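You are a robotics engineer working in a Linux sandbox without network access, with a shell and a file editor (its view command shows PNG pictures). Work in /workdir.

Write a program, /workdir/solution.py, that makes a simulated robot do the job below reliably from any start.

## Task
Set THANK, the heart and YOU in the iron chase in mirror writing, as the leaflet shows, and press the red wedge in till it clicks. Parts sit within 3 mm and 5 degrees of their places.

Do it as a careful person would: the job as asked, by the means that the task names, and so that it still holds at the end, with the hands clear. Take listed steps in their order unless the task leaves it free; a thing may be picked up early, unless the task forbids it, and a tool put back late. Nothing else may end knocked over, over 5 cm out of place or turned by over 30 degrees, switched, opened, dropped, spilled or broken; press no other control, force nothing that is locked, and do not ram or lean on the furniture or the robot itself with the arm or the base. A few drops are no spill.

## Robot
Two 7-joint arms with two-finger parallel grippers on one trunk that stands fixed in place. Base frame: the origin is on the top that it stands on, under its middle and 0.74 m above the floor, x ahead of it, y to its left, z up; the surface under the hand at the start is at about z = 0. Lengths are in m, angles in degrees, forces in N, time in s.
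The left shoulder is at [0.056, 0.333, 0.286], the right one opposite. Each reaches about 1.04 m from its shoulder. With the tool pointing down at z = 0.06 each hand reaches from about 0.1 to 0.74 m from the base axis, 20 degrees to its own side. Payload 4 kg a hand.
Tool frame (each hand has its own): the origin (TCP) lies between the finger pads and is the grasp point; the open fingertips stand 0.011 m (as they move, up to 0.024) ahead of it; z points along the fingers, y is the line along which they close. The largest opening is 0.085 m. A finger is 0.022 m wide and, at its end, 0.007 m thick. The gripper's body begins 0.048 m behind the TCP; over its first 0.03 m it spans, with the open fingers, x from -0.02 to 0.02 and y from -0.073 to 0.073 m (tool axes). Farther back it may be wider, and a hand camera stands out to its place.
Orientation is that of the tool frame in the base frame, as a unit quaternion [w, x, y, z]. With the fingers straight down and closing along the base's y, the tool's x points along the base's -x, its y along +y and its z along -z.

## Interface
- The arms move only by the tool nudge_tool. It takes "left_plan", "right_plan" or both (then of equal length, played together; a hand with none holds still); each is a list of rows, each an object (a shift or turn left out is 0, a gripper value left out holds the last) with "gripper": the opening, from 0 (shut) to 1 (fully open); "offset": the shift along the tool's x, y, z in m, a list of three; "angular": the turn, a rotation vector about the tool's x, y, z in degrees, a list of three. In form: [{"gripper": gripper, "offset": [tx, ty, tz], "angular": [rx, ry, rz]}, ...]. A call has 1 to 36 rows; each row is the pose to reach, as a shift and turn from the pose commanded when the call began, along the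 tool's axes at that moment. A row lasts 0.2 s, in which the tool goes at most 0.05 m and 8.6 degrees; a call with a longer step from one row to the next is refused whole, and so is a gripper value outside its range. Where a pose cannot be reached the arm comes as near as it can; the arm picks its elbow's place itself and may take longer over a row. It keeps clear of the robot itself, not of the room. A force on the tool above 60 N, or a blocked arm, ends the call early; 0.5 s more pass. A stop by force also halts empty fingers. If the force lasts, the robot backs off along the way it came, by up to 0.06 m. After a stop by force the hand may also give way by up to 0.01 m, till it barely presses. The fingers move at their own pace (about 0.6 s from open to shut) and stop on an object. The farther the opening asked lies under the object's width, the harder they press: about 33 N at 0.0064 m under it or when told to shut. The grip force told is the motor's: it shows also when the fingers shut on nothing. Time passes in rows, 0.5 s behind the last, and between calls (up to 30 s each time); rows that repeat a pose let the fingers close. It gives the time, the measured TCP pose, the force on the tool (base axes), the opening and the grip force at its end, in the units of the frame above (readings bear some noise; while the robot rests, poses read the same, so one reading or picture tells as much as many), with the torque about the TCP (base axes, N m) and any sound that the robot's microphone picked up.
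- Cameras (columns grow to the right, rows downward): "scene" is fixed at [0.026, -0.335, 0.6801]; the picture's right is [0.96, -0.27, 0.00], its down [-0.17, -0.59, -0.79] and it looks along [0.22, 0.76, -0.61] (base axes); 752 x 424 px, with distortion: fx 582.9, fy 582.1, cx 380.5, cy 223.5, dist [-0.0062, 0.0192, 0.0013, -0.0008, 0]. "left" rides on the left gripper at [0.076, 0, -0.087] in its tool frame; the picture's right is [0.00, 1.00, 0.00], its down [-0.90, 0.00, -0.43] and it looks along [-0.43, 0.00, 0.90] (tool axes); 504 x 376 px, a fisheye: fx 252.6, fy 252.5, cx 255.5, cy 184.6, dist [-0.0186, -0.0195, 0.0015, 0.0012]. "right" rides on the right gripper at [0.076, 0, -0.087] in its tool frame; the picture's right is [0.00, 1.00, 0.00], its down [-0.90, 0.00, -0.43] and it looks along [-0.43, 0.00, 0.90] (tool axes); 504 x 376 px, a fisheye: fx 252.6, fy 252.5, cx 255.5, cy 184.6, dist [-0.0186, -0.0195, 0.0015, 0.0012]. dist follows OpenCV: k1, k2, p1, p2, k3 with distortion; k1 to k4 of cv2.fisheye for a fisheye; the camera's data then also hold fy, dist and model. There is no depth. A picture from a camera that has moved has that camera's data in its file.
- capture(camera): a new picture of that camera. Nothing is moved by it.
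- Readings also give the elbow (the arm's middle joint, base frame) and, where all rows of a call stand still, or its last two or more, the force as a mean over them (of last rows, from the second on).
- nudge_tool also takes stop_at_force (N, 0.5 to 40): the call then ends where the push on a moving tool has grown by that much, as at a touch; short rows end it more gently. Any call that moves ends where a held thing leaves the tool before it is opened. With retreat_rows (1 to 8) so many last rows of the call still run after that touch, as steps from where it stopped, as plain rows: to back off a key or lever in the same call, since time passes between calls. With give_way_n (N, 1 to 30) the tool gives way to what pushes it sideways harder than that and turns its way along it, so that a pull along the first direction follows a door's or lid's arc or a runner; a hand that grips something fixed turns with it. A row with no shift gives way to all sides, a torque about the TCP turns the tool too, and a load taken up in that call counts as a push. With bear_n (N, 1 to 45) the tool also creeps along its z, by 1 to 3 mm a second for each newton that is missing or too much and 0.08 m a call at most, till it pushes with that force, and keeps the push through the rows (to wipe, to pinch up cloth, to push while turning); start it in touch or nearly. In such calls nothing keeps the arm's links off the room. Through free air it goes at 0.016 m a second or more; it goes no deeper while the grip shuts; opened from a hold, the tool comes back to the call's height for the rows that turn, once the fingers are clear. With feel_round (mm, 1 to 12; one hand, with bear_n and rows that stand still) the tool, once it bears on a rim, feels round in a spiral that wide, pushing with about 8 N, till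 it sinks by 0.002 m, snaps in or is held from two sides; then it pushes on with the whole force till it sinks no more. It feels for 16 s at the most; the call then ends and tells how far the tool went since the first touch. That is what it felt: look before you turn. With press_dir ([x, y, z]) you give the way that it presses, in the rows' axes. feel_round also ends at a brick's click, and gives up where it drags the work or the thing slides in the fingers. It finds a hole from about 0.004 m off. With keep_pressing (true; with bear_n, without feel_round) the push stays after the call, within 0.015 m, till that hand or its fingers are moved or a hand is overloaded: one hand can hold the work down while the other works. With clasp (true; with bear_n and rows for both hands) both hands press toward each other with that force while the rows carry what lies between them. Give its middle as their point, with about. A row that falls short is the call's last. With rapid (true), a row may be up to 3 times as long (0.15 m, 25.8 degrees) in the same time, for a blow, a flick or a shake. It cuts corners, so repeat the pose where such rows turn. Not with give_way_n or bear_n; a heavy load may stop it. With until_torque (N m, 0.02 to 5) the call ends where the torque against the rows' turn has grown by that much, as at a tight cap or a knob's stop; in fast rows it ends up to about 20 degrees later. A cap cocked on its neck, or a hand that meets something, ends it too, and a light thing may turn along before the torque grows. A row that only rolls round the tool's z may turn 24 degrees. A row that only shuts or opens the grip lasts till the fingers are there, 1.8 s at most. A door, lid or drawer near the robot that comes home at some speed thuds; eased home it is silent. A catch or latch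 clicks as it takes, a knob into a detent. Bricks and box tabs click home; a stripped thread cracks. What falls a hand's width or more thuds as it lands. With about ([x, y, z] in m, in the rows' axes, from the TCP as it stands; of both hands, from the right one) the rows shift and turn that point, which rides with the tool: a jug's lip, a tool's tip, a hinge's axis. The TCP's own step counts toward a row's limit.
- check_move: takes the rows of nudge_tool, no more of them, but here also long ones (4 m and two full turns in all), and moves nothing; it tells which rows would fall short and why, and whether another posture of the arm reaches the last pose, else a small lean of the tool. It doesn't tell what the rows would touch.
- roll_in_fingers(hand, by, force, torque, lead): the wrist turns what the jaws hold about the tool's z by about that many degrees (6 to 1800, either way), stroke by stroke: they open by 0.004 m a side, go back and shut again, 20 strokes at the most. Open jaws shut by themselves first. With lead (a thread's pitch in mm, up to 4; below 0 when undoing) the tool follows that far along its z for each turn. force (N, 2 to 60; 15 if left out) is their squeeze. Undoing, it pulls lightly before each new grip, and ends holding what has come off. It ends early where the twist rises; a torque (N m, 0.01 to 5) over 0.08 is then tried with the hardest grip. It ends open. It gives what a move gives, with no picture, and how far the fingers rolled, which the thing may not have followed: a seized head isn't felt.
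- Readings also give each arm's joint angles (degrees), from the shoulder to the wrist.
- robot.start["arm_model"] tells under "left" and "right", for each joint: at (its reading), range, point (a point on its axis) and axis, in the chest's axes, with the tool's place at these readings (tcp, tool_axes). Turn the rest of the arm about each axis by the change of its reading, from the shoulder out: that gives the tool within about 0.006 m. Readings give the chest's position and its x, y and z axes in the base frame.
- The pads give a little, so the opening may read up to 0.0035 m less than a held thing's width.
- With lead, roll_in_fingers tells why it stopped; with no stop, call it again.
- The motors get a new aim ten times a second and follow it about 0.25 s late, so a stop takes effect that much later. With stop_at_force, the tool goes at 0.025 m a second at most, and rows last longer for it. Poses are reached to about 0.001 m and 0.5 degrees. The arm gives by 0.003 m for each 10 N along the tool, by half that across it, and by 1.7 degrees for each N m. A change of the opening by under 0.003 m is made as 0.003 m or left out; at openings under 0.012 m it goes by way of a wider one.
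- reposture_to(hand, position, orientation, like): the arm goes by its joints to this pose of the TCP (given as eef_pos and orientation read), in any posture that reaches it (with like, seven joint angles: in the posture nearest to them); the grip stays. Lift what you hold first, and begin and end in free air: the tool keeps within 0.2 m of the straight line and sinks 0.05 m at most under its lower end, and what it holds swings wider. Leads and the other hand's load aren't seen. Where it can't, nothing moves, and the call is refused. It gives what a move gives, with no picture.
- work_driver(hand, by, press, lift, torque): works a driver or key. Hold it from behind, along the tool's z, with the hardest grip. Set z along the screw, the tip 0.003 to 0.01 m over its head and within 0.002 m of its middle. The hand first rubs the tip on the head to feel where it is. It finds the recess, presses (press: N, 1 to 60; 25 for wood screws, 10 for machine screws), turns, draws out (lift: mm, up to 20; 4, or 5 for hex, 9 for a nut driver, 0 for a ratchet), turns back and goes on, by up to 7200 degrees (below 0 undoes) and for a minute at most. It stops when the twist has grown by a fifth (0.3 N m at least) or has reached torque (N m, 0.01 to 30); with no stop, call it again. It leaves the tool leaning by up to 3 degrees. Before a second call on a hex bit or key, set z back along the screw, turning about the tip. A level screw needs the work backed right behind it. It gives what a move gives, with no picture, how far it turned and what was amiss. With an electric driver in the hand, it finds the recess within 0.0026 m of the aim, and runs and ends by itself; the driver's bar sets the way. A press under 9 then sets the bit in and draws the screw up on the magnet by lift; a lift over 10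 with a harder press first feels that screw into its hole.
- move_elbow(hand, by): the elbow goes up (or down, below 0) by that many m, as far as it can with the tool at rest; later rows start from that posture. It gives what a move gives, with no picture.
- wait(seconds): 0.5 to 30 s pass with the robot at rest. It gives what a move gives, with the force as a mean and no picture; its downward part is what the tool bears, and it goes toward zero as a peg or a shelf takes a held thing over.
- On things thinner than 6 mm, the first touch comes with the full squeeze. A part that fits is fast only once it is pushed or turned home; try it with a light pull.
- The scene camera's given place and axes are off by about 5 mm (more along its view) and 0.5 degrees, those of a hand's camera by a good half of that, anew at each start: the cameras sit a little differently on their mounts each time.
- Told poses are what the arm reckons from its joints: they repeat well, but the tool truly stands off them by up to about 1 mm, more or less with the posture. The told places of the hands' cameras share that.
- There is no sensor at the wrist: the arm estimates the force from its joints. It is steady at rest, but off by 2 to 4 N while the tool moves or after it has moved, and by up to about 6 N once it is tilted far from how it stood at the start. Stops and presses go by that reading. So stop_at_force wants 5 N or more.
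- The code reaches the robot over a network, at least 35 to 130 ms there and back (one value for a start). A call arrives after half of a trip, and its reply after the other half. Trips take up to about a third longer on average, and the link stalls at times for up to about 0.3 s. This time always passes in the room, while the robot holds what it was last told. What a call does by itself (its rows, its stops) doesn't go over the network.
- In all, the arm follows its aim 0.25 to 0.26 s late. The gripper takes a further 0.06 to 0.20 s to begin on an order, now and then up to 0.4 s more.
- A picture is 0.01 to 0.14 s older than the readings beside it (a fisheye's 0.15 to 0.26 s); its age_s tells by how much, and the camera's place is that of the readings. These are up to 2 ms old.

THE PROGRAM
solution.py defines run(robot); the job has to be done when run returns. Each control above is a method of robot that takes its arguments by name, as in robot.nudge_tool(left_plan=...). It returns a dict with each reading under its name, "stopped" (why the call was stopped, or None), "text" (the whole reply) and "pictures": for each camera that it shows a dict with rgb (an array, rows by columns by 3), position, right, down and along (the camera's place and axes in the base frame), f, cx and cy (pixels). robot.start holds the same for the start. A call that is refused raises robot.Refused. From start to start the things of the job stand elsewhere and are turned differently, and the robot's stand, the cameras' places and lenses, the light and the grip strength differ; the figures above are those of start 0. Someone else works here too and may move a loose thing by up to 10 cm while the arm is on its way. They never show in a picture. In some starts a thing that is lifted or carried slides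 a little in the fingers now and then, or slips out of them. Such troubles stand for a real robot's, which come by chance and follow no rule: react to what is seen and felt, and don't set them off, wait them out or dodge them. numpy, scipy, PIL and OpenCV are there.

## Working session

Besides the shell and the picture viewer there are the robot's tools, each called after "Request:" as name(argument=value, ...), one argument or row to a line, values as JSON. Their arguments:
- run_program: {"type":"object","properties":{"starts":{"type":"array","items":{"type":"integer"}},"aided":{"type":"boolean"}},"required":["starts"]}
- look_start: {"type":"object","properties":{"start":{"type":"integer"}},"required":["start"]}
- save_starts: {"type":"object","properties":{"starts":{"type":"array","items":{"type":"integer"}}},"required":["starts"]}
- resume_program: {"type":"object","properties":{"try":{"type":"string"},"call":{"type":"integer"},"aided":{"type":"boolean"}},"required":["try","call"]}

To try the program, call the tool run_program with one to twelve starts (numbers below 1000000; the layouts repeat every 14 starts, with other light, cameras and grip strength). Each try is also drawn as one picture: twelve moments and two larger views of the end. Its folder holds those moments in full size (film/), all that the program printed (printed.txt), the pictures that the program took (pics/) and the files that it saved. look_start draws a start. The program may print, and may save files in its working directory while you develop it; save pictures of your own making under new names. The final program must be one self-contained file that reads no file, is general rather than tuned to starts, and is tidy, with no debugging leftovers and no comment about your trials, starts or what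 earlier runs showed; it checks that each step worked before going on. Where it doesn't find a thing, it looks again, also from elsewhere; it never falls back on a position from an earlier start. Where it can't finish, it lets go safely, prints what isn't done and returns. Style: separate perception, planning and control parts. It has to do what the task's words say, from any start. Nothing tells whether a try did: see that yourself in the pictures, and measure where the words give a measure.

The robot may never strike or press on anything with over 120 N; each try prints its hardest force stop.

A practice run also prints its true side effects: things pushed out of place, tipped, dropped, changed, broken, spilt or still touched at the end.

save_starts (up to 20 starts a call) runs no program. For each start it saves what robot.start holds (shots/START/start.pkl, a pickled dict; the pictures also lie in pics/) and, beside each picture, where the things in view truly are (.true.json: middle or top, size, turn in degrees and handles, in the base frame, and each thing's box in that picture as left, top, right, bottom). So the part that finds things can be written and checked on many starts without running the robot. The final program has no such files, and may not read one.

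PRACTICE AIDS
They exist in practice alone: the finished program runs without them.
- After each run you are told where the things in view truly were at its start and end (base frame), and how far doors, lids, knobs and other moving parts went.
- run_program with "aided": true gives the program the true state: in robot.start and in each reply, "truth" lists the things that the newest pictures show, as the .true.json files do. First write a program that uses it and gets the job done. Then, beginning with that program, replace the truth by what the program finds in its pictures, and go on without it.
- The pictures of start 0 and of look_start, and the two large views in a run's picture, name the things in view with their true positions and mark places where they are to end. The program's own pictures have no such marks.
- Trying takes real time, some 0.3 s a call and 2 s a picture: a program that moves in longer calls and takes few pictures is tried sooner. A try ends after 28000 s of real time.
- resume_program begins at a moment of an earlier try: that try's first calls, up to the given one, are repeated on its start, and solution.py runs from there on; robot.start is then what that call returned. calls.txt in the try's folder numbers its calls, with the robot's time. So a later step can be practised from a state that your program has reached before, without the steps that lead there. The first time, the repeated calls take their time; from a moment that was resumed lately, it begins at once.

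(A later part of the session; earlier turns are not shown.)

```bash
cd /workdir && wc -l src/*.py && cat src/k_arm.py
```

```text
   129 src/a_base.py
    75 src/b_a_model.py
    64 src/b_type.py
   118 src/c_view.py
   201 src/d_fixture.py
   317 src/e_pieces.py
   213 src/f_scene.py
   126 src/g_reach.py
   236 src/h_grasp.py
    98 src/k_arm.py
   517 src/m_job.py
    75 src/z_dev.py
  2169 total


# ======================================================================================================
# Control: one arm
# ======================================================================================================


class Arm:
    """Moves one hand and takes its pictures. Rows count from the commanded pose, so that is kept as aim."""

    def __init__(self, robot, side):
        self.robot, self.side, self.reply = robot, side, robot.start
        self.bias = np.zeros(9)  # see View
        self.aim, self.opening = self.pose, self.width
        self.load = None  # the fit of what the fingers hold, in the tool frame
        self.entry_aside = 0.0  # how far off the channel's measured middle its pieces have gone in
        self.heard = ""

    def reading(self, name):
        return self.reply[f"{self.side}_{name}"]

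    @property
    def pose(self):
        w, x, y, z = self.reading("orientation")
        return Pose(self.reading("eef_pos"), Rotation.from_quat((x, y, z, w)).as_matrix()).shifted(self.bias[6:])

    @property
    def width(self):
        return self.reading("gripper_width")

    @property
    def force(self):
        return np.array(self.reading("ft_force"))

    @property
    def parts(self):
        return laden_parts(self.width, self.load)

    def rows(self, poses):
        rows, spin = [], np.zeros(3)
        for pose in poses:
            short = turn_vector(self.aim.R.T @ pose.R)
            spin = min(short, short - 2 * math.pi * unit(short), key=lambda way: np.linalg.norm(way - spin))
            rows.append({"offset": self.aim.to_local(pose.p).tolist(), "angular": (spin / DEG).tolist(),
                         "gripper": float(np.clip(self.opening / FULL_OPENING, 0, 1))})
        return rows

    def follow(self, waypoints, step=ROW_SHIFT, rest=0, **options):
        """Goes through the waypoints in straight lines, then rests for some rows. Tells whether it arrived."""
        poses = [self.aim]
        for end in waypoints:
            start = poses[-1]
            shift, spin = end.p - start.p, turn_vector(start.R.T @ end.R)
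            count = max(1, math.ceil(np.linalg.norm(shift) / step), math.ceil(np.linalg.norm(spin) / ROW_TURN))
            poses += [Pose(start.p + shift * t, start.R @ turn(spin * t)) for t in np.arange(1, count + 1) / count]
        poses = poses[1:] + poses[-1:] * rest
        while poses:
            count = next((i for i, pose in enumerate(poses) if i == 36 or pose.angle_to(self.aim) > 170 * DEG),
                         len(poses))
            part, poses = poses[:count], poses[count:]
            self.reply = self.robot.nudge_tool(**{f"{self.side}_plan": self.rows(part)}, **options)
            self.heard += str(self.reply.get("heard", ""))
            if self.reply["stopped"] or "out of reach" in self.reply["text"]:
                note("stopped", self, part[-1])  # dev
                self.aim = self.pose
                return False
            self.aim = part[-1]
        return True

    def settle_at(self, pose):
        """From rest close by, goes to the pose as measured rather than as commanded."""
        self.aim = self.pose
        return self.follow([pose], rest=1)

    def feel_to(self, pose, force=7):
        """Goes straight to the pose unless it touches something first. Tells how far short of it that leaves it."""
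        self.follow([pose], step=5 * MM, stop_at_force=force)
        return np.linalg.norm(self.pose.p - pose.p)

    def can_follow(self, *legs):
        """Asks the robot whether it would get along these lists of poses without meeting a limit or itself."""
        poses = [leg[i] for leg in legs
                 for i in np.unique(np.linspace(len(leg) - 1, 0, 36 // len(legs)).round().astype(int))]
        reply = self.robot.check_move(**{f"{self.side}_plan": self.rows(poses)})
        note("check", reply)  # dev
        return "every row is in reach" in reply["text"]

    def set_opening(self, opening):
        if abs(opening - self.opening) > MM:
            self.opening = opening
            self.follow([self.aim])

    def view_of(self, picture):
        return View(picture, self.bias, [box.moved(self.pose) for box in gripper_boxes(self.width)],
                    [self.load.box.grown(2 * MM).moved(self.pose)] if self.load else [])

    def look(self):
        return self.view_of(self.robot.capture(camera=self.side)["pictures"][self.side])
```

```bash
cd /workdir && cat src/m_job.py
```

```text
# ======================================================================================================
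# Control: handling the pieces
# ======================================================================================================

ENTRY_GAP = 2.5 * MM  # a letter goes down this far from its neighbour and is then slid up to it
ENTRY_TRIES = np.array([0, 1, -1, 2, -2, 3, -3]) * 0.7 * MM  # sideways, while it lands on the rim
CHANNEL_DEPTH = CHASE_RIM - CHASE_FLOOR
PRESS_STEP, MOST_PRESS = 1.3 * MM, 48.0
SIDEWAYS_GIVE = 0.15 * MM  # for each newton


class Upset(Exception):
    """Something went otherwise than planned; the job goes on from what is then seen."""


class Stuck(Exception):
    """The job can't be finished."""


class Hands:
    """Both arms, of which one works while the other rests."""

    def __init__(self, robot):
        self.arms = {side: Arm(robot, side) for side in SIDES}
        self.arm, self.scene = self.arms["right"], None
        self.held, self.step = None, None  # the piece in the fingers, and the step with which it was taken up

    def way_to(self, end, *onward):
        """A way that is clear of the scene and that the robot can follow, together with any legs after it."""
        ways = clear_ways(self.arm.side, self.arm.aim, end, self.arm.parts, obstacles(self.scene))
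        return next((way for way in ways if self.arm.can_follow(way, *onward)), None)

    def go(self, way, rest=3):
        arrived = self.arm.follow(way, rest=rest)
        self.check_hold()
        if not arrived:
            raise Upset("the arm was stopped on its way")

    def travel(self, pose):
        way = self.way_to(pose)
        if way:
            self.go(way)
        return bool(way)

    def rise(self):
        """Takes the hand straight up, clear of the pieces."""
        lowest = min(box.moved(self.arm.pose).corners()[:, 2].min() for box in self.arm.parts)
        if lowest < CARRY_HEIGHT - 5 * MM:
            self.arm.follow([self.arm.aim.shifted(UP * (CARRY_HEIGHT - lowest))], step=15 * MM)

    def park(self):
        resting = from_heading(self.arm.side, *RESTING[self.arm.side])
        if not near(self.arm.aim, resting, 10 * MM, 5 * DEG) and not self.travel(resting):
            self.arm.follow([self.arm.aim.shifted(UP * 0.1)])
            self.travel(resting)

    def use(self, side):
        if side != self.arm.side:
            self.park()
            self.arm = self.arms[side]
        return self.arm

    def view_from(self, point, direction, distance, leeway, sides=SIDES):
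        """A picture of the point from about that direction; None if no hand gets there."""
        sides = sorted((side for side in sides if side == self.arm.side or not self.held), key=self.arm.side.__ne__)
        for side, pose in viewpoints(point, direction, distance, leeway, obstacles(self.scene), sides)[:12]:
            self.use(side)
            if self.travel(pose):
                return self.arm.look()
        return None

    def take_in(self, view, looked_at=None):
        if self.scene.chase_gone(view):
            self.lose_chase()
        return self.scene.take_in(view, looked_at)

    def look(self):
        view = self.arm.look()
        self.take_in(view)
        return view

    def confirm(self, piece):
        """Looks at the piece under the hand. Tells whether it is as it was thought to be."""
        return self.take_in(self.arm.look(), piece)

    def lose_chase(self):
        self.scene.surveyed = False
        raise Upset("the chase isn't where it was")

    def check_hold(self):
        if self.held and self.arm.width < self.arm.opening + 3 * MM:
            self.scene.last_seen[self.held.name] = np.r_[self.arm.pose.to_world(self.arm.load.pose.p)[:2], 20 * MM]
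            name, self.held, self.arm.load = self.held.name, None, None
            raise Upset(f"{name} slipped out of the fingers")

    def first_possible(self, piece, steps):
        """The first of the steps whose moves the robot can all make, and the way to its start."""
        unreachable = set()
        for step in itertools.islice((step for step in steps if (step.side, step.grasp) not in unreachable), 60):
            arm = self.use(step.side)
            arm.set_opening(step.grasp.width + FINGER_ROOM)
            tool, down = piece.fit.pose * step.grasp.tool, step.place.pose * step.grasp.tool
            way = self.way_to(backed_off(tool), [tool])
            parts = laden_parts(step.grasp.width, Fit(piece.fit.shape, step.grasp.tool.inverse()))
            lifted = raised(tool, piece.fit.box)
            carries = clear_ways(step.side, lifted, raised(down, step.place.box), parts, obstacles(self.scene, piece))
            if not way:
                unreachable.add((step.side, step.grasp))
            elif any(arm.can_follow(way + [tool], [lifted, *carry, down]) for carry in itertools.islice(carries, 2)):
                return step, way
        return None, None

    def pick(self, piece, step, way):
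        """Takes the piece up, unless a look from just above it shows it otherwise than thought. Tells if it's held."""
        arm, scene, grasp, was_set = self.arm, self.scene, step.grasp, self.scene.is_set(piece)
        self.go(way)
        if not self.confirm(piece) or scene.is_set(piece) != was_set:
            return False
        tool = piece.fit.pose * grasp.tool
        if clearance(*stacked([tool]), grasping_parts(grasp.width), obstacles(scene, piece))[0] < -1.5 * MM:
            return False
        arm.settle_at(backed_off(tool))
        short = arm.feel_to(tool)
        if short > 2.5 * MM:
            short = arm.feel_to(tool, 10)
        if short < 2.5 * MM:
            arm.settle_at(tool)
            arm.set_opening(grasp.width - 10 * MM)
        note("picked", piece, arm, tool, short)  # dev
        if abs(arm.width - grasp.width) > (2.5 * MM if piece.read and grasp.sets else 7 * MM):
            arm.set_opening(grasp.width + FINGER_ROOM)
            arm.follow([backed_off(tool)], step=15 * MM, rest=3)
            print(f"The grasp of {piece.name} missed.")
            piece.doubt([])
            self.confirm(piece)
            return False
        arm.opening = min(arm.opening, arm.width - 7 * MM)
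        scene.remove(piece)
        for each in self.arms.values():
            each.heard = ""
        self.held, self.step, arm.load = piece, step, Fit(piece.fit.shape, grasp.tool.inverse())
        self.go([tool.shifted(UP * 10 * MM), raised(tool, piece.fit.box)], rest=0)
        return True

    def tool_for(self, pose):
        """The tool pose that puts the held piece at this pose."""
        return pose * self.arm.load.pose.inverse()

    def deliver(self, places):
        """Puts the held piece down at the first of the places where that works."""
        if not any(map(self.put, itertools.islice(filter(self.room_at, places), 25))):
            raise Stuck(f"there is nowhere to put {self.held.name} down")

    def put(self, place):
        return self.room_at(place) and self.travel(raised(self.tool_for(place.pose), place.box)) and self.lower(place)

    def room_at(self, place):
        tool, things = self.tool_for(place.pose), obstacles(self.scene)
        free = place.level == CHASE_FLOOR or all(
            other.fit.box.distance(place.pose.p) > 22 * MM for other in self.scene.pieces)
        return free and clearance(*stacked([tool]), grasping_parts(self.step.grasp.width), things)[0] > -1.2 * MM

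    def lower(self, place):
        """From above the place, checks that it is free, sets the piece down there and lets go."""
        arm, scene, piece, in_chase = self.arm, self.scene, self.held, place.level == CHASE_FLOOR
        view = self.look()
        if not in_chase: scene.has_slid(view, arm.pose, arm.load)  # dev
        if in_chase:
            if self.slid(view):
                return False
            if not scene.measure_chase([view]):
                self.lose_chase()
            slots = Fit(place.shape, scene.slot(piece.name)).twins()
            place = replace(place, pose=min(slots, key=place.pose.angle_to))
        if not self.room_at(place):
            return False
        if not (self.enter_channel(place) if in_chase else self.touch_down(place)):
            self.rise()
            self.check_hold()
            return False
        piece.read = piece.read and piece.upright
        piece.fit = replace(place, pose=laid_flat(place.shape, arm.pose * arm.load.pose, place.level))
        piece.views, piece.looks, piece.misses, piece.moves = [], [], 0, piece.moves + 1
        scene.pieces.append(piece)
        self.let_go()
        self.confirm(piece)
        return True

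    def slid(self, view):
        """Whether the held piece has slid in the fingers, and so has to be taken anew before it is set."""
        slid = self.held.slides < 4 and self.scene.has_slid(view, self.arm.pose, self.arm.load)
        self.held.slides += int(slid)
        return slid

    def let_go(self):
        arm = self.arm
        self.held = arm.load = None
        arm.set_opening(self.step.grasp.width + FINGER_ROOM)
        away = backed_off(arm.aim)
        arm.follow([arm.aim.shifted((away.p - arm.aim.p) / 3)], step=8 * MM)
        arm.follow([away], rest=3)

    def touch_down(self, place):
        """Lowers the held piece till it touches the mat. One that has slid touches early; that is felt twice."""
        tool = self.tool_for(place.pose)
        self.arm.settle_at(raised(tool, place.box))
        for force, early in ((6, 5 * MM), (10, 18 * MM)):
            self.arm.feel_to(tool.shifted(-UP * 2 * MM), force)
            self.check_hold()
            note("touch", self.arm, tool)  # dev
            if self.arm.pose.p[2] < tool.p[2] + early:
                return True
        return False

    def enter_channel(self, place):
        """Lowers the held piece to the chase's floor a little off its neighbour and slides it home."""
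        arm, scene, name = self.arm, self.scene, self.held.name
        home, (along, across) = self.tool_for(place.pose), scene.chase.R.T[:2]
        gap = 0 if name == LINE[-1] else ENTRY_GAP
        for aside in arm.entry_aside + ENTRY_TRIES:
            entry = home.shifted(across * aside - along * gap)
            over_rim = entry.shifted(UP * (CHANNEL_DEPTH + 2.5 * MM))
            arm.settle_at(Pose((*entry.p[:2], max(arm.pose.p[2], over_rim.p[2])), entry.R))
            if arm.pose.p[2] < over_rim.p[2] + MM or arm.feel_to(over_rim) < 2 * MM:
                arm.settle_at(over_rim)
                note("over rim", arm, over_rim)  # dev
                arm.feel_to(entry, 6)
            self.check_hold()
            note("entry", arm, entry, aside, gap)  # dev
            if 3 * MM < arm.pose.p[2] - entry.p[2] < 8 * MM:
                arm.feel_to(entry, 12)
                self.check_hold()
            height = arm.pose.p[2] - entry.p[2]
            if height < 6.5 * MM:
                arm.entry_aside = np.clip((arm.entry_aside + aside) / 2, -MM, MM)
                if gap:
                    arm.follow([arm.aim.shifted(along * ((home.p - arm.pose.p) @ along))], step=1.5 * MM, rest=1)
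                    note("slid", arm, home)  # dev
                return True
            if gap and height > CHANNEL_DEPTH + 6 * MM:
                gap += 2.5 * MM
            arm.follow([arm.aim.shifted(UP * 3.5 * MM)], rest=2)
            if self.slid(arm.look()):
                break
        return False

    def press(self, wedge):
        """Presses the wedge down with shut fingertips, harder by steps, till it clicks."""
        for side, tool in pressing_poses(self.scene, wedge)[:12]:
            arm = self.use(side)
            arm.set_opening(0)
            above = tool.shifted(UP * 25 * MM)
            way = self.way_to(above, [tool])
            if way:
                break
        else:
            raise Stuck("the wedge can't be reached to press it")
        self.go(way)
        self.look()
        arm.settle_at(above)
        unloaded = arm.force
        for force in (7, 10):
            if arm.pose.p[2] > tool.p[2] + 3 * MM:
                arm.feel_to(tool, force)
        note("on wedge", arm, tool)  # dev
        touching = arm.aim
        if arm.pose.p[2] < tool.p[2] + 9 * MM:
            self.bear_down(tool, unloaded)
        arm.follow([touching, touching.shifted(UP * 70 * MM)], step=12 * MM, rest=2)

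    def bear_down(self, seated, unloaded):
        """Pushes down harder by steps till it clicks. Under load the arm would creep sideways, off the wedge,
        so each step also takes back how far the fingertips have slid and how hard they strain sideways."""
        arm, tips = self.arm, (0, 0, tip_advance(0))
        for _ in range(40):
            load, off = arm.force - unloaded, arm.pose.to_world(tips) - seated.to_world(tips)
            note("pressed", arm, seated, *(load))  # dev
            if self.clicked or load[2] > MOST_PRESS or off[2] < -3 * MM or np.linalg.norm(off[:2]) > 6 * MM:
                return
            creep = (off - SIDEWAYS_GIVE * load) * (1, 1, 0)
            if not arm.follow([arm.aim.shifted(-UP * PRESS_STEP - 0.8 * creep)], rest=1):
                return

    @property
    def clicked(self):
        return any(word in arm.heard for arm in self.arms.values() for word in ("snap", "click"))

    def withdraw(self):
        """Leaves the hands empty and clear of the work; what is still held is lowered till it rests."""
        arm = self.arm
        if self.held:
            arm.feel_to(arm.pose.shifted(-UP * arm.load.box.moved(arm.pose).corners()[:, 2].min()))
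            self.let_go()
        self.rise()
        if self.scene:
            self.park()


# ======================================================================================================
# Control: the job
# ======================================================================================================

MOST_ACTIONS = 150


class Job:
    def __init__(self, robot):
        self.robot, self.hands = robot, Hands(robot)
        self.overviews = []
        self.surveys = self.searches = self.presses = 0
        self.stations = []  # those not yet visited in the present search
        self.proofread = False

    @property
    def scene(self):
        return self.hands.scene

    def do(self):
        for _ in range(MOST_ACTIONS):
            try:
                if self.next_action():
                    return
            except Upset as upset:
                print(f"Going on after a mishap: {upset}.")
                self.hands.rise()
        raise Stuck("it took too many tries")

    def next_action(self):
        """Does the next thing that the scene calls for. Tells whether the job is done."""
        scene, hands = self.scene, self.hands
        if scene is None:
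            self.find_workplace()
        elif not scene.surveyed:
            self.survey()
        elif hands.held:
            hands.deliver(Routes(scene, hands.held, [hands.step.grasp]).stages_for(hands.step))
        elif hands.clicked:
            self.inspect_line()
            if scene.still_to_set():
                raise Stuck("the locked line doesn't look right")
            return True
        elif scene.still_to_set():
            self.work_on(scene.still_to_set()[0])
        else:
            self.lock()
        return False

    def work_on(self, name):
        scene, last = self.scene, name == LINE[-1]
        piece, unread = scene.named(name), [piece for piece in scene.pieces if not piece.read]
        note("action", self, name)  # dev
        self.proofread = self.proofread and last
        if last and not self.proofread:
            self.inspect_line()
            self.proofread = True
        elif piece:
            self.searches, self.stations = 0, []
            self.bring(piece)
        elif name in scene.last_seen:
            self.look_at(scene.last_seen.pop(name), direction_of(scene.board.yaw, 10 * DEG), 0.22, 50 * DEG)
        elif unread:
            self.read(sorted(reversed(unread), key=lambda piece: piece.name != name))
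        else:
            self.search(name)

    def find_workplace(self):
        """Finds the board and the leaflet, in the first pictures or else in more from high up."""
        hands, views = self.hands, self.overviews
        views += [hands.arms[camera].view_of(picture) if camera in SIDES else View(picture)
                  for camera, picture in self.robot.start.get("pictures", {}).items()]
        board, more = find_board(views) if views else None, self.views_from_above()
        while board is None:
            views.append(next(more, None))
            if views[-1] is None:
                raise Stuck("the board wasn't found")
            board = find_board(views)
        hands.scene = Scene(board, find_leaflet(views, board))
        for side in SIDES:
            hands.use(side)

    def views_from_above(self):
        yield View(self.robot.capture(camera="scene")["pictures"]["scene"])
        for side, bearings in (("left", (30, -20, 65)), ("right", (60, 30, -30, 5))):
            arm = self.hands.arms[side]
            for bearing in bearings:
                way = swing_between(side, arm.aim, from_heading(side, bearing * DEG, 0.33, 0.36, 0, 0, 0))
                if arm.can_follow(way) and arm.follow(way, rest=3):
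                    yield arm.look()

    def survey(self):
        """Goes over the board with both cameras, checks them against the mat and finds the chase and the pieces."""
        hands, rough = self.hands, self.scene.board
        if self.surveys == 8:
            raise Stuck("the chase wasn't found")
        stations = survey_stations(rough, self.surveys)
        self.surveys += 1
        views = [view for side, share in (("left", stations[:2:-1]), ("right", stations[:6])) for station in share
                 if (view := hands.view_from(*station, 0.21, 50 * DEG, [side]))]
        board = views and (rough if hands.held else calibrate(views, rough, [arm.bias for arm in hands.arms.values()]))
        chase = board and find_chase(views, board)
        if chase:
            chase, _ = fit_chase(views, chase, [], (5, 4, 3, 2), 5 * MM)
            self.scene.start_over(board, find_leaflet(self.overviews + views, board), chase, views)

    def look_at(self, point, direction, distance, leeway, piece=None):
        view = self.hands.view_from(point, direction, distance, leeway)
        if view:
            self.hands.take_in(view, piece)
        return view

    def read(self, pieces):
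        """Looks closer at one of the unread pieces; when looks don't help, moves one whose face is hidden."""
        for piece in pieces:
            direction = next_look(piece)
            if direction is not None:
                piece.looks.append(direction)
                self.look_at(piece.fit.pose.p, direction, 0.155, 32 * DEG, piece)
                return
        for piece in pieces:
            if piece.upright and self.scene.named(piece.name) is None:
                piece.read = True
                return
        if not any(self.move(piece, may_set=False, may_turn_over=piece.facing_known or piece.moves > 0)
                   for piece in pieces if not piece.upright and not piece.given_up):
            self.scene.remove(pieces[0])

    def search(self, name):
        """Looks at one more place for a missing piece."""
        scene = self.scene
        if not self.stations:
            if self.searches == 3:
                raise Stuck(f"{name} wasn't found")
            self.searches += 1
            self.stations = survey_stations(scene.board, self.searches)
        self.stations.sort(key=lambda station: np.linalg.norm(station[0] - self.hands.arm.pose.p))
        self.look_at(*self.stations.pop(0), 0.21 + 0.02 * self.searches, 50 * DEG)
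        if not self.stations and scene.named(name) is None:
            view = self.look_at(scene.slot(name).p, direction_of(scene.chase.yaw, 40 * DEG), 0.17, 45 * DEG)
            if view:
                scene.try_slot(name, view)

    def bring(self, piece):
        """Moves a piece on towards its slot, after clearing away what lies there or keeps the fingers from it."""
        scene = self.scene
        if piece.given_up:
            raise Stuck(f"{piece.name} can't be {'taken up' if piece.misses else 'set'}")
        if self.clear_away(in_the_way(scene, piece)) or self.move(piece, may_set=piece.fit.level is not None):
            return
        piece.misses += 1
        if piece.misses == 1 or not self.clear_away(crowding(scene, piece)):
            piece.doubt(piece.views[-1:])

    def clear_away(self, pieces):
        """Moves one of these pieces aside; spare letters stay where they are. Tells whether there was one to try."""
        return any(self.move(piece, may_set=False) for piece in pieces if not piece.spare and not piece.given_up)

    def move(self, piece, may_set, may_turn_over=True):
        """Makes the next step of a piece's way. Tells whether there was one to try."""
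        hands, routes = self.hands, Routes(self.scene, piece, tight_grasps(self.scene, piece), may_turn_over)
        step, way = hands.first_possible(piece, routes.steps(may_set))
        note("step", piece, step)  # dev
        if step is None:
            return False
        tool, slides = piece.fit.pose * step.grasp.tool, piece.slides
        if not hands.pick(piece, step, way):
            piece.failures += [tool] * (piece.misses > 0)
            piece.misses += 1
        elif not hands.put(step.place):
            piece.failures += [step.place.pose * step.grasp.tool] * (piece.slides == slides)
            hands.deliver(routes.stages_for(step))
        return True

    def lock(self):
        """Presses the wedge in. When that has failed twice, takes it out so that it is read and set anew."""
        wedge = self.scene.named(LINE[-1])
        self.presses += 1
        if self.presses > 5:
            raise Stuck("the wedge doesn't click")
        if self.presses == 3 and self.move(wedge, may_set=False):
            wedge.doubt(wedge.views)
            self.proofread = False
        else:
            self.hands.press(wedge)
            if not self.hands.clicked:
                self.inspect_line()

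    def inspect_line(self):
        """Reads and measures all that stands in the chase anew."""
        scene, direction = self.scene, direction_of(self.scene.chase.yaw + 150 * DEG, 10 * DEG)
        views = list(filter(None, (self.look_at(scene.chase.to_world((x * MM, 0, 30 * MM)), direction, 0.17, 45 * DEG)
                                   for x in (70, 0, -70))))
        if views:
            scene.measure_chase(views)
            for piece in scene.in_chase():
                if piece in scene.pieces:
                    piece.views = list(views)
                    scene.identify(piece)
        note("line", scene)  # dev

    def undone(self):
        missing = self.scene.still_to_set() if self.scene else LINE
        return [f"{name} isn't set" for name in missing] + ["the wedge hasn't clicked"] * (not self.hands.clicked)


def run(robot):
    job = Job(robot)
    try:
        job.do()
        print("The line is set and the wedge has clicked in.")
    except (Stuck, robot.Refused) as trouble:
        print(f"Stopped because {trouble}. Not done: {', '.join(job.undone()) or 'the last check'}.")
    try:
        job.hands.withdraw()
    except (Upset, robot.Refused) as trouble:
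        print(f"The hand didn't get back to its resting place: {trouble}.")
```

Request:
resume_program(
  try="017_start69",
  call=596,
)

```text
start 69: the program ran to its end; ended at 924 s after 33 calls; force stops 1, the hardest at 60 N; side effects: none; picture: runs/018_start69/film.png
truly, at the start (base frame, m): letter t block middle [0.16, 0.035, 0.021], turned 139.0 degrees; letter h block middle [0.228, 0.087, 0.021], turned 27.0 degrees; letter a block middle [0.319, -0.007, 0.021], turned -105.0 degrees; letter n block middle [0.18, 0.623, 0.017], turned -135.0 degrees; letter k block middle [0.174, 0.355, 0.021], turned -33.0 degrees; heart block middle [0.329, 0.436, 0.021], turned 150.0 degrees; letter y block middle [0.323, 0.598, 0.021], turned 159.0 degrees; letter o block middle [0.165, 0.411, 0.021], turned 71.0 degrees; letter u block middle [0.194, 0.266, 0.021], turned -106.0 degrees; locking wedge middle [0.189, 0.172, 0.019], turned 132.0 degrees; letter s block middle [0.326, 0.115, 0.021], turned -87.0 degrees; crystal middle [0.756, 0.556, 0.17], turned -65.0 degrees; crystal middle [0.754, 0.631, 0.18], turned -126.0 degrees; crystal middle [0.757, 0.441, 0.167], turned -157.0 degrees; pebble middle [0.722, 0.781, 0.199], turned -150.0 degrees; pebble middle [0.722, 0.78, 0.182], turned 140.0 degrees
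truly, at the end (base frame, m): letter t block middle [0.256, 0.202, 0.026], turned -90.0 degrees; letter h block middle [0.257, 0.222, 0.026], turned 90.0 degrees; letter a block middle [0.256, 0.244, 0.026], turned -90.0 degrees; letter n block middle [0.256, 0.267, 0.026], turned -90.0 degrees; letter k block middle [0.256, 0.288, 0.026], turned -90.0 degrees; heart block middle [0.256, 0.312, 0.026], turned -90.0 degrees; letter y block middle [0.256, 0.336, 0.026], turned -90.0 degrees; letter o block middle [0.256, 0.358, 0.026], turned -90.0 degrees; letter u block middle [0.256, 0.378, 0.026], turned -90.0 degrees; locking wedge middle [0.257, 0.398, 0.024], turned -90.0 degrees; yellow rainbow t-shirt middle [0.294, -0.249, 0.033], its own corners (two of the hem, then the upper outer ends) [[0.228, -0.252, 0.002], [0.284, -0.254, 0.001], [0.322, -0.347, 0.001], [0.236, -0.171, 0.006]], the middle of its top edge [0.377, -0.255, 0.002], 20% lying open; letter e block middle [0.261, 0.555, 0.021], turned -2.0 degrees; iron chase middle [0.256, 0.3, 0.017], turned -90.0 degrees; wood type project board middle [0.276, 0.3, 0.005], turned -90.0 degrees
The line is set and the wedge has clicked in.
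```

```bash
cd /workdir && cat src/f_scene.py src/z_dev.py mkresume.py
```

```text
# ======================================================================================================
# Perception: keeping track of where everything is
# ======================================================================================================

CLEAR_LEAD = 1.35  # by this factor a fit has to beat every other reading of a piece
POOR_FIT = 0.4  # a fit that leaves this share of a patch unexplained is no piece


@dataclass(eq=False)
class Piece:
    fit: Fit
    views: list  # the pictures since it last moved
    read: bool = False  # whether its kind and its way up are known
    guesses: list = field(default_factory=list)  # the fits that those pictures don't rule out
    looks: list = field(default_factory=list)  # the directions from which a closer look has been tried
    moves: int = 0  # how often it has been put down
    slides: int = 0  # how often it has slid in the fingers
    misses: int = 0  # how often in a row it couldn't be taken up
    failures: list = field(default_factory=list)  # tool poses at which it couldn't be taken up or put down

    @property
    def name(self):
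        return self.fit.shape.name

    @property
    def upright(self):
        return self.fit.pose.R[2, 2] > 0.7

    @property
    def spare(self):
        return self.read and self.name not in LINE

    @property
    def given_up(self):
        return self.moves > 9 or self.misses > 9

    @property
    def facing_known(self):
        return all(fit.pose.R[:, 2] @ self.fit.pose.R[:, 2] > 0.7 for fit in self.guesses)

    def keep(self, view):
        """Adds a view, and drops all but the nearest few."""
        self.views = sorted(self.views + [view], key=lambda view: np.linalg.norm(view.pose.p - self.fit.pose.p))[:6]

    def doubt(self, views):
        """Has the piece read anew, starting from these views."""
        self.views, self.looks, self.read = list(views), [], False


class Scene:
    def __init__(self, board, leaflet):
        self.board, self.leaflet, self.chase = board, leaflet, board
        self.surveyed = False  # till a survey has found them, chase and pieces may be anywhere on the board
        self.pieces, self.last_seen = [], {}

    def start_over(self, board, leaflet, chase, views):
        """Takes in a survey. Of what was known before, only the pieces that stand in the chase are kept."""
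        self.board, self.leaflet, self.surveyed = board, leaflet, True
        self.pieces = self.in_chase()
        self.move_chase(chase)
        for piece in self.pieces:
            piece.views = list(views)
        self.add_pieces(views)

    def in_chase(self):
        return [piece for piece in self.pieces if piece.fit.level == CHASE_FLOOR]

    def move_chase(self, chase):
        for piece in self.in_chase():
            piece.fit = replace(piece.fit, pose=chase * self.chase.inverse() * piece.fit.pose)
        self.chase = chase

    def others(self, piece):
        return [other for other in self.pieces if other is not piece]

    def surroundings(self, piece=None):
        return Surroundings(self.board, self.chase, self.leaflet, [other.fit.box for other in self.others(piece)])

    def named(self, name):
        return next((piece for piece in self.pieces if piece.read and piece.name == name), None)

    def slot(self, name):
        """Where a piece belongs: the type is set close from the start of the line, the wedge fills the rest."""
        before = sum(2 * SHAPES[other].half[0] + 0.1 * MM for other in LINE[:LINE.index(name)])
        half = SHAPES[name].half
        x = CHANNEL_HALF[0] - before - half[0]
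        if name == LINE[-1]:
            x = (x + half[0] - CHANNEL_HALF[0]) / 2
        return self.chase * Pose((x, 0, CHASE_FLOOR + half[2]))

    def is_set(self, piece):
        if piece is None or piece.name not in LINE or piece.fit.level != CHASE_FLOOR:
            return False
        slot = self.slot(piece.name)
        return np.linalg.norm(piece.fit.pose.p - slot.p) < 3 * MM and any(
            pose.angle_to(slot) < 7 * DEG for pose in piece.fit.twins())

    def blends_in(self, piece):
        """Whether this is the wedge in its slot, which only touch can check: the chase is marked red there."""
        return piece.name == LINE[-1] and piece.read and self.is_set(piece)

    def still_to_set(self):
        return [name for name in LINE if not self.is_set(self.named(name))]

    def remove(self, piece):
        self.pieces.remove(piece)
        if piece.read:
            self.last_seen[piece.name] = piece.fit.pose.p

    def add_pieces(self, views):
        new = [Piece(Fit(PLAIN_BLOCK, Pose(spot)), list(views)) for spot in piece_spots(views, self.surroundings())]
        self.pieces += new
        for piece in new:
            self.identify(piece)

    def try_slot(self, name, view):
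        """Adds the piece if the view shows it in its slot, where it doesn't stand out from what is next to it."""
        piece = Piece(Fit(SHAPES[name], self.slot(name), level=CHASE_FLOOR), [view])
        patches = patches_of([view], piece.fit.box.grown(3 * MM), self.surroundings())
        free = all(np.linalg.norm(other.fit.pose.p - piece.fit.pose.p) > 14 * MM for other in self.pieces)
        note("try_slot", name, patches and round(missed_share(patches, piece.fit), 2))  # dev
        if free and patches and missed_share(patches, piece.fit) < POOR_FIT:
            self.pieces.append(piece)
            self.identify(piece)

    def identify(self, piece):
        """Fits the piece to all its views. What was thought so far stands unless something else fits clearly better."""
        old, surroundings, new = piece.fit, self.surroundings(piece), piece.fit.shape is PLAIN_BLOCK
        patches = patches_of(piece.views, old.box.grown(5 * MM if new else 3 * MM), surroundings)
        if not patches or self.blends_in(piece):
            return self.remove(piece) if new else None
        taken = {other.name for other in self.others(piece) if other.read}

        def doubt(fit):
            return fit.doubt * (1.25 if fit.shape.name in taken else 1)

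        kept = [] if new else [fitted(patches, old.shape, old.pose, old.level, surroundings)]
        fits = rivals(patches, kept[0], surroundings) if piece.read else recognise(patches, old.pose.p, surroundings)
        fits = sorted(kept + list(filter(surroundings.allows, fits)), key=doubt)
        if not fits:
            return self.remove(piece)
        stands = kept and doubt(kept[0]) < (1.3 if piece.read else 1.1) * doubt(fits[0])
        piece.fit = best = kept[0] if stands else fits[0]
        note("identify", piece, fits, patches, self, old)  # dev
        if missed_share(patches, best) > POOR_FIT or np.linalg.norm(best.pose.p - old.pose.p) > 30 * MM:
            return self.remove(piece)
        piece.guesses = [fit for fit in fits if doubt(fit) < CLEAR_LEAD * doubt(best)]
        face_seen = not best.shape.face.size or any(
            patch.distance < 0.3 and patch.frame.R[:, 2] @ best.pose.R[:, 2] < -0.5 for patch in patches)
        piece.read = bool(piece.read and stands) or face_seen and all(best.agrees_with(fit) for fit in piece.guesses)
        for other in self.others(piece):
            other.read = other.read and not (piece.read and other.name == piece.name)
            if best.box.distance(other.fit.pose.p) < 4 * MM:
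                self.remove(other)

    def take_in(self, view, looked_at=None):
        """Forgets the loose pieces that the view shows to be gone, measures the one looked at and adds new ones.
        Tells whether the one looked at is as it was thought to be."""
        for piece in [piece for piece in self.pieces if piece is looked_at or not self.is_set(piece)]:
            for patch in patches_of([view], piece.fit.box.grown(3 * MM), self.surroundings(piece)):
                if patch.lacks(piece.fit):
                    note("gone", piece, patch, self)  # dev
                    self.remove(piece)
                else:
                    piece.keep(view)
        same = looked_at in self.pieces and self.measure(looked_at, view)
        self.add_pieces([view])
        return same and looked_at in self.pieces

    def measure(self, piece, view):
        """Fits a piece to a close view. Tells whether that has left its kind and its place much the same."""
        old, surroundings = piece.fit, self.surroundings(piece)
        close = patches_of([view], old.box.grown(3 * MM), surroundings)
        if not close or self.blends_in(piece):
            note("unseen", piece)  # dev
            return True
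        glimpse = refine(close, old.shape, refine(close, old.shape, old.pose, FLAT, blur=2.0).pose, FLAT)
        note("confirm", piece, glimpse, close)  # dev
        if not near(glimpse.pose, old.pose, 5 * MM, 10 * DEG) or missed_share(close, glimpse) > 0.3:
            piece.doubt([view])
        self.identify(piece)
        if piece.read and piece.fit.level is not None:
            piece.fit = fitted(close, piece.fit.shape, piece.fit.pose, piece.fit.level, surroundings)
        return piece.fit.shape is old.shape and near(piece.fit.pose, old.pose, 7 * MM, 12 * DEG)

    def chase_gone(self, view):
        """Whether the mat shows where one of the four sides of the chase's rim should be."""
        points, outward = CHASE_OUTER
        rim = self.chase.to_world(points - 4 * MM * outward)
        green = np.where(np.linalg.norm(rim - view.pose.p, axis=1) < 0.3, view.values(view.green, rim), np.nan)
        sides = [green[outward @ way > 0.5] for way in np.unique(outward, axis=0)]
        return any((side > 0.7).sum() > 5 + 0.3 * np.isfinite(side).sum() for side in sides)

    def measure_chase(self, views):
        """Fits the chase anew; what stands in it is taken to have moved along. Tells whether its rim was found."""
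        chase, share = fit_chase(views, self.chase, [piece.fit.box for piece in self.pieces], (5, 4, 3, 2), 2 * MM)
        note("chase", self.chase, chase, share)  # dev
        if share > 0.4:
            self.move_chase(chase)
        return share > 0.4

    def has_slid(self, view, tool, load):
        """Whether the view shows a held piece clearly off the place between the pads where it was grasped."""
        bare, held = copy.copy(view), load.box.moved(tool)
        bare.load = []
        patch = Patch(bare, held.grown(6 * MM), self.surroundings())
        shifts = np.array([(x, 0, z) for x in np.arange(-6, 6.1, 1.5) for z in range(0, 13, 2)]) * MM @ tool.R.T
        costs = np.array([np.square(patch.errors(load.shape, held.pose.shifted(shift))).sum() for shift in shifts])
        seen = np.linalg.norm(np.cross(shifts, patch.frame.R[:, 2]), axis=1)
        note("hold", self, bare, tool, load, shifts, costs, seen)  # dev
        return costs[seen > 3.5 * MM].min() < 0.6 * costs[seen < 2 * MM].min()


# dev
import pickle, time, os
CLOCK = [0.0]
def mm(x, d=1): return np.round(np.asarray(x) / MM, d).tolist()
def rel(a, b):
    return f"d{mm(b.to_local(a.p))} r{np.round(turn_vector(b.R.T @ a.R) / DEG, 1).tolist()}"
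def desc(f): return f"{f.shape.name}{mm(f.pose.p, 0)} up{np.round(f.pose.R[2], 1).tolist()} y{f.pose.yaw / DEG:.0f} L{None if f.level is None else round(f.level / MM)}"
HOOK = [None]; LOG = ["log.txt"]
EVENTS = []
def dpose(p): return (p.p, p.R)
def dfit(f): return (f.shape.name, dpose(f.pose), f.level)
def dview(v):
    d = {k: getattr(v, k) for k in ("rgb", "focal", "centre", "dist", "fisheye")}
    return dict(d, bias=v.bias.copy(), told=dpose(v.told), hand=[(dpose(b.pose), b.half) for b in v.hand], load=[(dpose(b.pose), b.half) for b in v.load])
def record(kind, sc, views, **more):
    if LOG[0] == "log.txt":
        EVENTS.append(dict(more, kind=kind, t=CLOCK[0], views=[dview(v) for v in views], scene=dict(board=dpose(sc.board), leaflet=dpose(sc.leaflet), chase=dpose(sc.chase), pieces=[(dfit(p.fit), p.read, [], p.moves) for p in sc.pieces])))
def note(kind, *a):
    if HOOK[0]: HOOK[0](kind, *a)
    t = ""
    if kind == "identify":
        p, fits, patches, sc, old = a; b = p.fit; record(kind, sc, [q.view for q in patches], old=dfit(old), fit=dfit(b), index=sc.pieces.index(p), read=p.read); r = next((f for f in fits if not f.agrees_with(b)), b)
        t = f"{desc(b)} n{len(patches)} miss{missed_share(patches, b):.2f} rival {r.shape.name} {r.doubt / b.doubt:.2f}"
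    elif kind == "gone": t = f"{desc(a[0].fit)} {a[1].distance:.2f}"; record(kind, a[2], [a[1].view], index=a[2].pieces.index(a[0]))
    elif kind == "unseen": t = desc(a[0].fit)
    elif kind == "confirm": t = f"{a[0].name} {rel(a[1].pose, a[0].fit.pose)} miss{missed_share(a[2], a[1]):.2f} vis{a[2][0].visible:.2f}"
    elif kind == "chase": t = f"{rel(a[1], a[0])} share{a[2]:.2f}"
    elif kind == "hold":
        sc, view, tool, load, shifts, costs, seen = a; record(kind, sc, [view], tool=dpose(tool), load=dfit(load))
        far, firm = costs[seen > 3.5 * MM].min(), costs[seen < 2 * MM].min()
        t = f"{load.shape.name} best{mm(shifts[costs.argmin()] @ tool.R)} ratio {far / firm:.2f} firm {firm:.0f}" + " SLID" * int(far < 0.6 * firm)
    elif kind == "stopped": t = f"{a[0].side} {mm(a[0].pose.p - a[1].p)} F{np.round(a[0].reading('ft_force'), 1).tolist()} {str(a[0].reply['stopped'])[:110]}"
    elif kind == "check":
        if "every row is in reach" in a[0]["text"]: return
        t = a[0]["text"][:160].replace("\n", " ")
    elif kind == "picked": t = f"{a[0].name} err{mm(a[1].pose.p - a[2].p)} short{a[3] / MM:.1f} w{a[1].width / MM:.1f}"
    elif kind in ("touch", "over rim", "entry", "slid", "on wedge", "pressed"):
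        t = f"err{mm(a[0].pose.p - a[1].p)} a{a[0].pose.angle_to(a[1]) / DEG:.1f} F{np.round(a[0].reading('ft_force'), 1).tolist()} {[round(float(x), 4) for x in a[2:]]} {a[0].heard}"
    elif kind == "action": t = f"--- {a[1]} pieces {''.join((p.name[0].lower() if len(p.name) > 1 else p.name) + ('' if p.read else '?') for p in a[0].scene.pieces)}"
    elif kind == "step":
        p, s = a
        t = f"{desc(p.fit)} none" if s is None else f"{desc(p.fit)} {s.side} w{s.grasp.width / MM:.0f} tilt {angle_between((p.fit.pose * s.grasp.tool).R[:, 2], -UP) / DEG:.0f}>{angle_between((s.place.pose * s.grasp.tool).R[:, 2], -UP) / DEG:.0f} to {desc(s.place)}"
    elif kind == "line": t = " ".join(f"{p.name}{mm(a[0].slot(p.name).to_local(p.fit.pose.p)[:2])}" for p in a[0].pieces if p.name in LINE)
    else: t = str(a)
    with open(LOG[0], "a") as f: print(f"{CLOCK[0]:.0f} {kind}: {t}", file=f)
class Recorder:
    def __init__(self, robot):
        self.robot, self.start, self.Refused, self.log = robot, robot.start, robot.Refused, []
    def __getattr__(self, name):
        def call(**k):
            r = getattr(self.robot, name)(**k); self.log.append((name, k, r)); CLOCK[0] = r.get("clock", CLOCK[0]); return r
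        return call
    def save(self):
        if not getattr(self.robot, "replay", False) is True: pickle.dump((dict(self.start, events=EVENTS), self.log), open("log.pkl", "wb"))
_run = run
RESUME = None
def resumed(job):
    import base64
    s = pickle.loads(base64.b64decode(RESUME)); h = job.hands
    sc = h.scene = Scene(Pose(*s["board"]), Pose(*s["leaflet"])); sc.chase = Pose(*s["chase"]); sc.surveyed = True
    sc.pieces = [Piece(Fit(SHAPES[f[0]], Pose(*f[1]), level=f[2]), [], read, moves=mv) for f, read, _, mv in s["pieces"]]
    for k, b in s["bias"].items(): h.arms[k].bias[:] = b; h.arms[k].aim = h.arms[k].pose
    h.arm = h.arms[s["side"]]; job.proofread = True
    exec(s.get("code", ""), globals(), dict(job=job, h=h, sc=sc))
_init = Job.__init__
def init(self, robot):
    _init(self, robot)
    if RESUME and robot.start["clock"] > 1: CLOCK[0] = robot.start["clock"]; resumed(self)
Job.__init__ = init
def run(robot):
    r = Recorder(robot)
    try: _run(r)
    finally: r.save()
# mkresume.py run t side [code] : dev build that starts from the scene known at time t
from dv import *
import base64,os
run,T,side=sys.argv[1],float(sys.argv[2]),sys.argv[3]
start,log=pickle.load(open(f'/workdir/runs/{run}/log.pkl','rb')); ev=start['events']
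s=dict([e for e in ev if e['t']<=T][-1]['scene'],side=side,code=sys.argv[4] if len(sys.argv)>4 else '')
cams={}
for n,k,r in log:
    if n=='capture' and k['camera']!='scene': cams[r['pictures'][k['camera']]['rgb'].tobytes()[200000:200064]]=k['camera']
s['bias']={cams[v['rgb'].tobytes()[200000:200064]]:v['bias'] for e in ev for v in e['views'] if v['rgb'].tobytes()[200000:200064] in cams}
print({k:np.round(b*1e3,1) for k,b in s['bias'].items()},[p[0][0] for p in s['pieces']])
os.system('python3 build.py dev'); t=open('solution.py').read()
open('solution.py','w').write(t.replace('RESUME = None','RESUME = %r'%base64.b64encode(pickle.dumps(s))))
```

```bash
cd /workdir && cat runs/018_start69/log.txt; cat runs/018_start69/printed.txt; tail -40 runs/018_start69/calls.txt
```

```text
890 on wedge: err[-0.1, 0.7, 2.3] a0.5 F[1.5, -1.8, 4.2] [] 
890 pressed: err[-0.1, 0.7, 2.3] a0.5 F[1.5, -1.8, 4.2] [1.4, -1.4, 3.4] 
891 pressed: err[0.1, 0.5, 2.3] a0.6 F[1.3, -1.3, 5.3] [1.2, -0.9, 4.5] 
892 pressed: err[0.3, 0.6, 2.2] a0.6 F[1.2, -1.6, 6.3] [1.1, -1.2, 5.5] 
893 pressed: err[0.2, 0.4, 2.2] a0.8 F[1.4, -1.0, 7.0] [1.3, -0.6, 6.2] 
894 pressed: err[0.0, 0.0, 2.2] a0.9 F[0.9, 0.4, 8.3] [0.8, 0.8, 7.5] 
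896 pressed: err[0.0, 0.4, 2.2] a0.8 F[0.6, -1.0, 9.5] [0.5, -0.6, 8.7] 
896 pressed: err[0.0, 0.1, 2.1] a0.9 F[0.1, -1.0, 10.1] [0.0, -0.6, 9.3] 
898 pressed: err[0.1, 0.2, 2.1] a0.9 F[0.1, -1.2, 11.0] [0.0, -0.8, 10.2] 
898 pressed: err[-0.1, 0.0, 2.1] a1.2 F[0.5, -0.6, 12.4] [0.4, -0.2, 11.6] 
900 pressed: err[-0.1, 0.1, 2.1] a1.2 F[0.4, -1.0, 13.6] [0.3, -0.6, 12.8] 
901 pressed: err[-0.2, -0.1, 2.0] a1.3 F[0.6, -0.7, 14.2] [0.5, -0.3, 13.4] 
902 pressed: err[-0.1, -0.2, 2.0] a1.4 F[0.3, -0.5, 16.3] [0.2, -0.1, 15.5] 
903 pressed: err[-0.1, -0.1, 2.0] a1.4 F[0.2, -0.7, 17.4] [0.1, -0.3, 16.6] 
904 pressed: err[0.0, 0.1, 1.9] a1.4 F[0.1, -1.1, 18.4] [0.0, -0.7, 17.6] 
905 pressed: err[-0.1, 0.0, 1.9] a1.5 F[0.6, -1.1, 19.3] [0.5, -0.7, 18.5] 
906 pressed: err[-0.1, 0.1, 1.0] a1.8 F[1.1, 0.0, 20.8] [1.0, 0.4, 20.0] snap
915 chase: d[0.4, -0.1, 0.0] r[0.0, 0.0, -0.0] share0.70
915 identify: T[257.0, 201.0, 26.0] up[0.0, 0.0, 1.0] y-89 L14 n1 miss0.03 rival Y 5.24
915 identify: H[257.0, 221.0, 26.0] up[0.0, 0.0, 1.0] y-90 L14 n1 miss0.03 rival N 2.68
915 identify: A[257.0, 243.0, 26.0] up[0.0, 0.0, 1.0] y-90 L14 n2 miss0.03 rival Y 3.13
915 identify: N[257.0, 266.0, 26.0] up[-0.0, 0.0, 1.0] y89 L14 n2 miss0.05 rival H 1.98
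915 identify: K[257.0, 287.0, 26.0] up[0.0, 0.0, 1.0] y-90 L14 n2 miss0.04 rival E 3.75
915 identify: heart[257.0, 311.0, 26.0] up[-0.0, -0.0, 1.0] y-90 L14 n3 miss0.02 rival heart 1.96
915 identify: Y[257.0, 335.0, 26.0] up[0.0, 0.0, 1.0] y-91 L14 n3 miss0.04 rival T 1.99
915 identify: O[257.0, 357.0, 26.0] up[-0.0, -0.0, 1.0] y-91 L14 n2 miss0.08 rival U 1.61
915 identify: U[257.0, 377.0, 26.0] up[0.0, -0.0, 1.0] y-90 L14 n2 miss0.07 rival O 2.47
915 line: T[-0.9, 0.0] H[-0.4, 0.1] A[0.2, 0.2] N[-0.0, -0.5] K[0.2, 0.0] heart[0.1, -0.2] Y[-0.1, -0.3] O[-0.7, -0.2] U[-0.8, -0.2] wedge[-0.0, -0.0]
The line is set and the wedge has clicked in.
590 878.3 s nudge_tool
591 879.4 s nudge_tool
592 880.6 s nudge_tool
593 881.6 s nudge_tool
594 882.6 s nudge_tool
595 884.0 s nudge_tool
596 884.2 s capture
597 885.7 s nudge_tool
598 885.9 s check_move
599 887.3 s nudge_tool
600 887.4 s capture
601 888.6 s nudge_tool
602 890.2 s nudge_tool
603 891.2 s nudge_tool
604 892.2 s nudge_tool
605 893.2 s nudge_tool
606 894.3 s nudge_tool
607 895.5 s nudge_tool
608 896.5 s nudge_tool
609 897.5 s nudge_tool
610 898.5 s nudge_tool
611 899.6 s nudge_tool
612 900.6 s nudge_tool
613 901.6 s nudge_tool
614 902.6 s nudge_tool
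615 903.7 s nudge_tool
616 904.7 s nudge_tool
617 905.7 s nudge_tool
618 908.3 s nudge_tool
619 908.5 s check_move
620 910.7 s nudge_tool
621 910.8 s capture
622 911.1 s check_move
623 912.7 s nudge_tool
624 912.8 s capture
625 913.1 s check_move
626 914.8 s nudge_tool
627 914.9 s capture
628 918.5 s check_move
629 924.4 s nudge_tool
```

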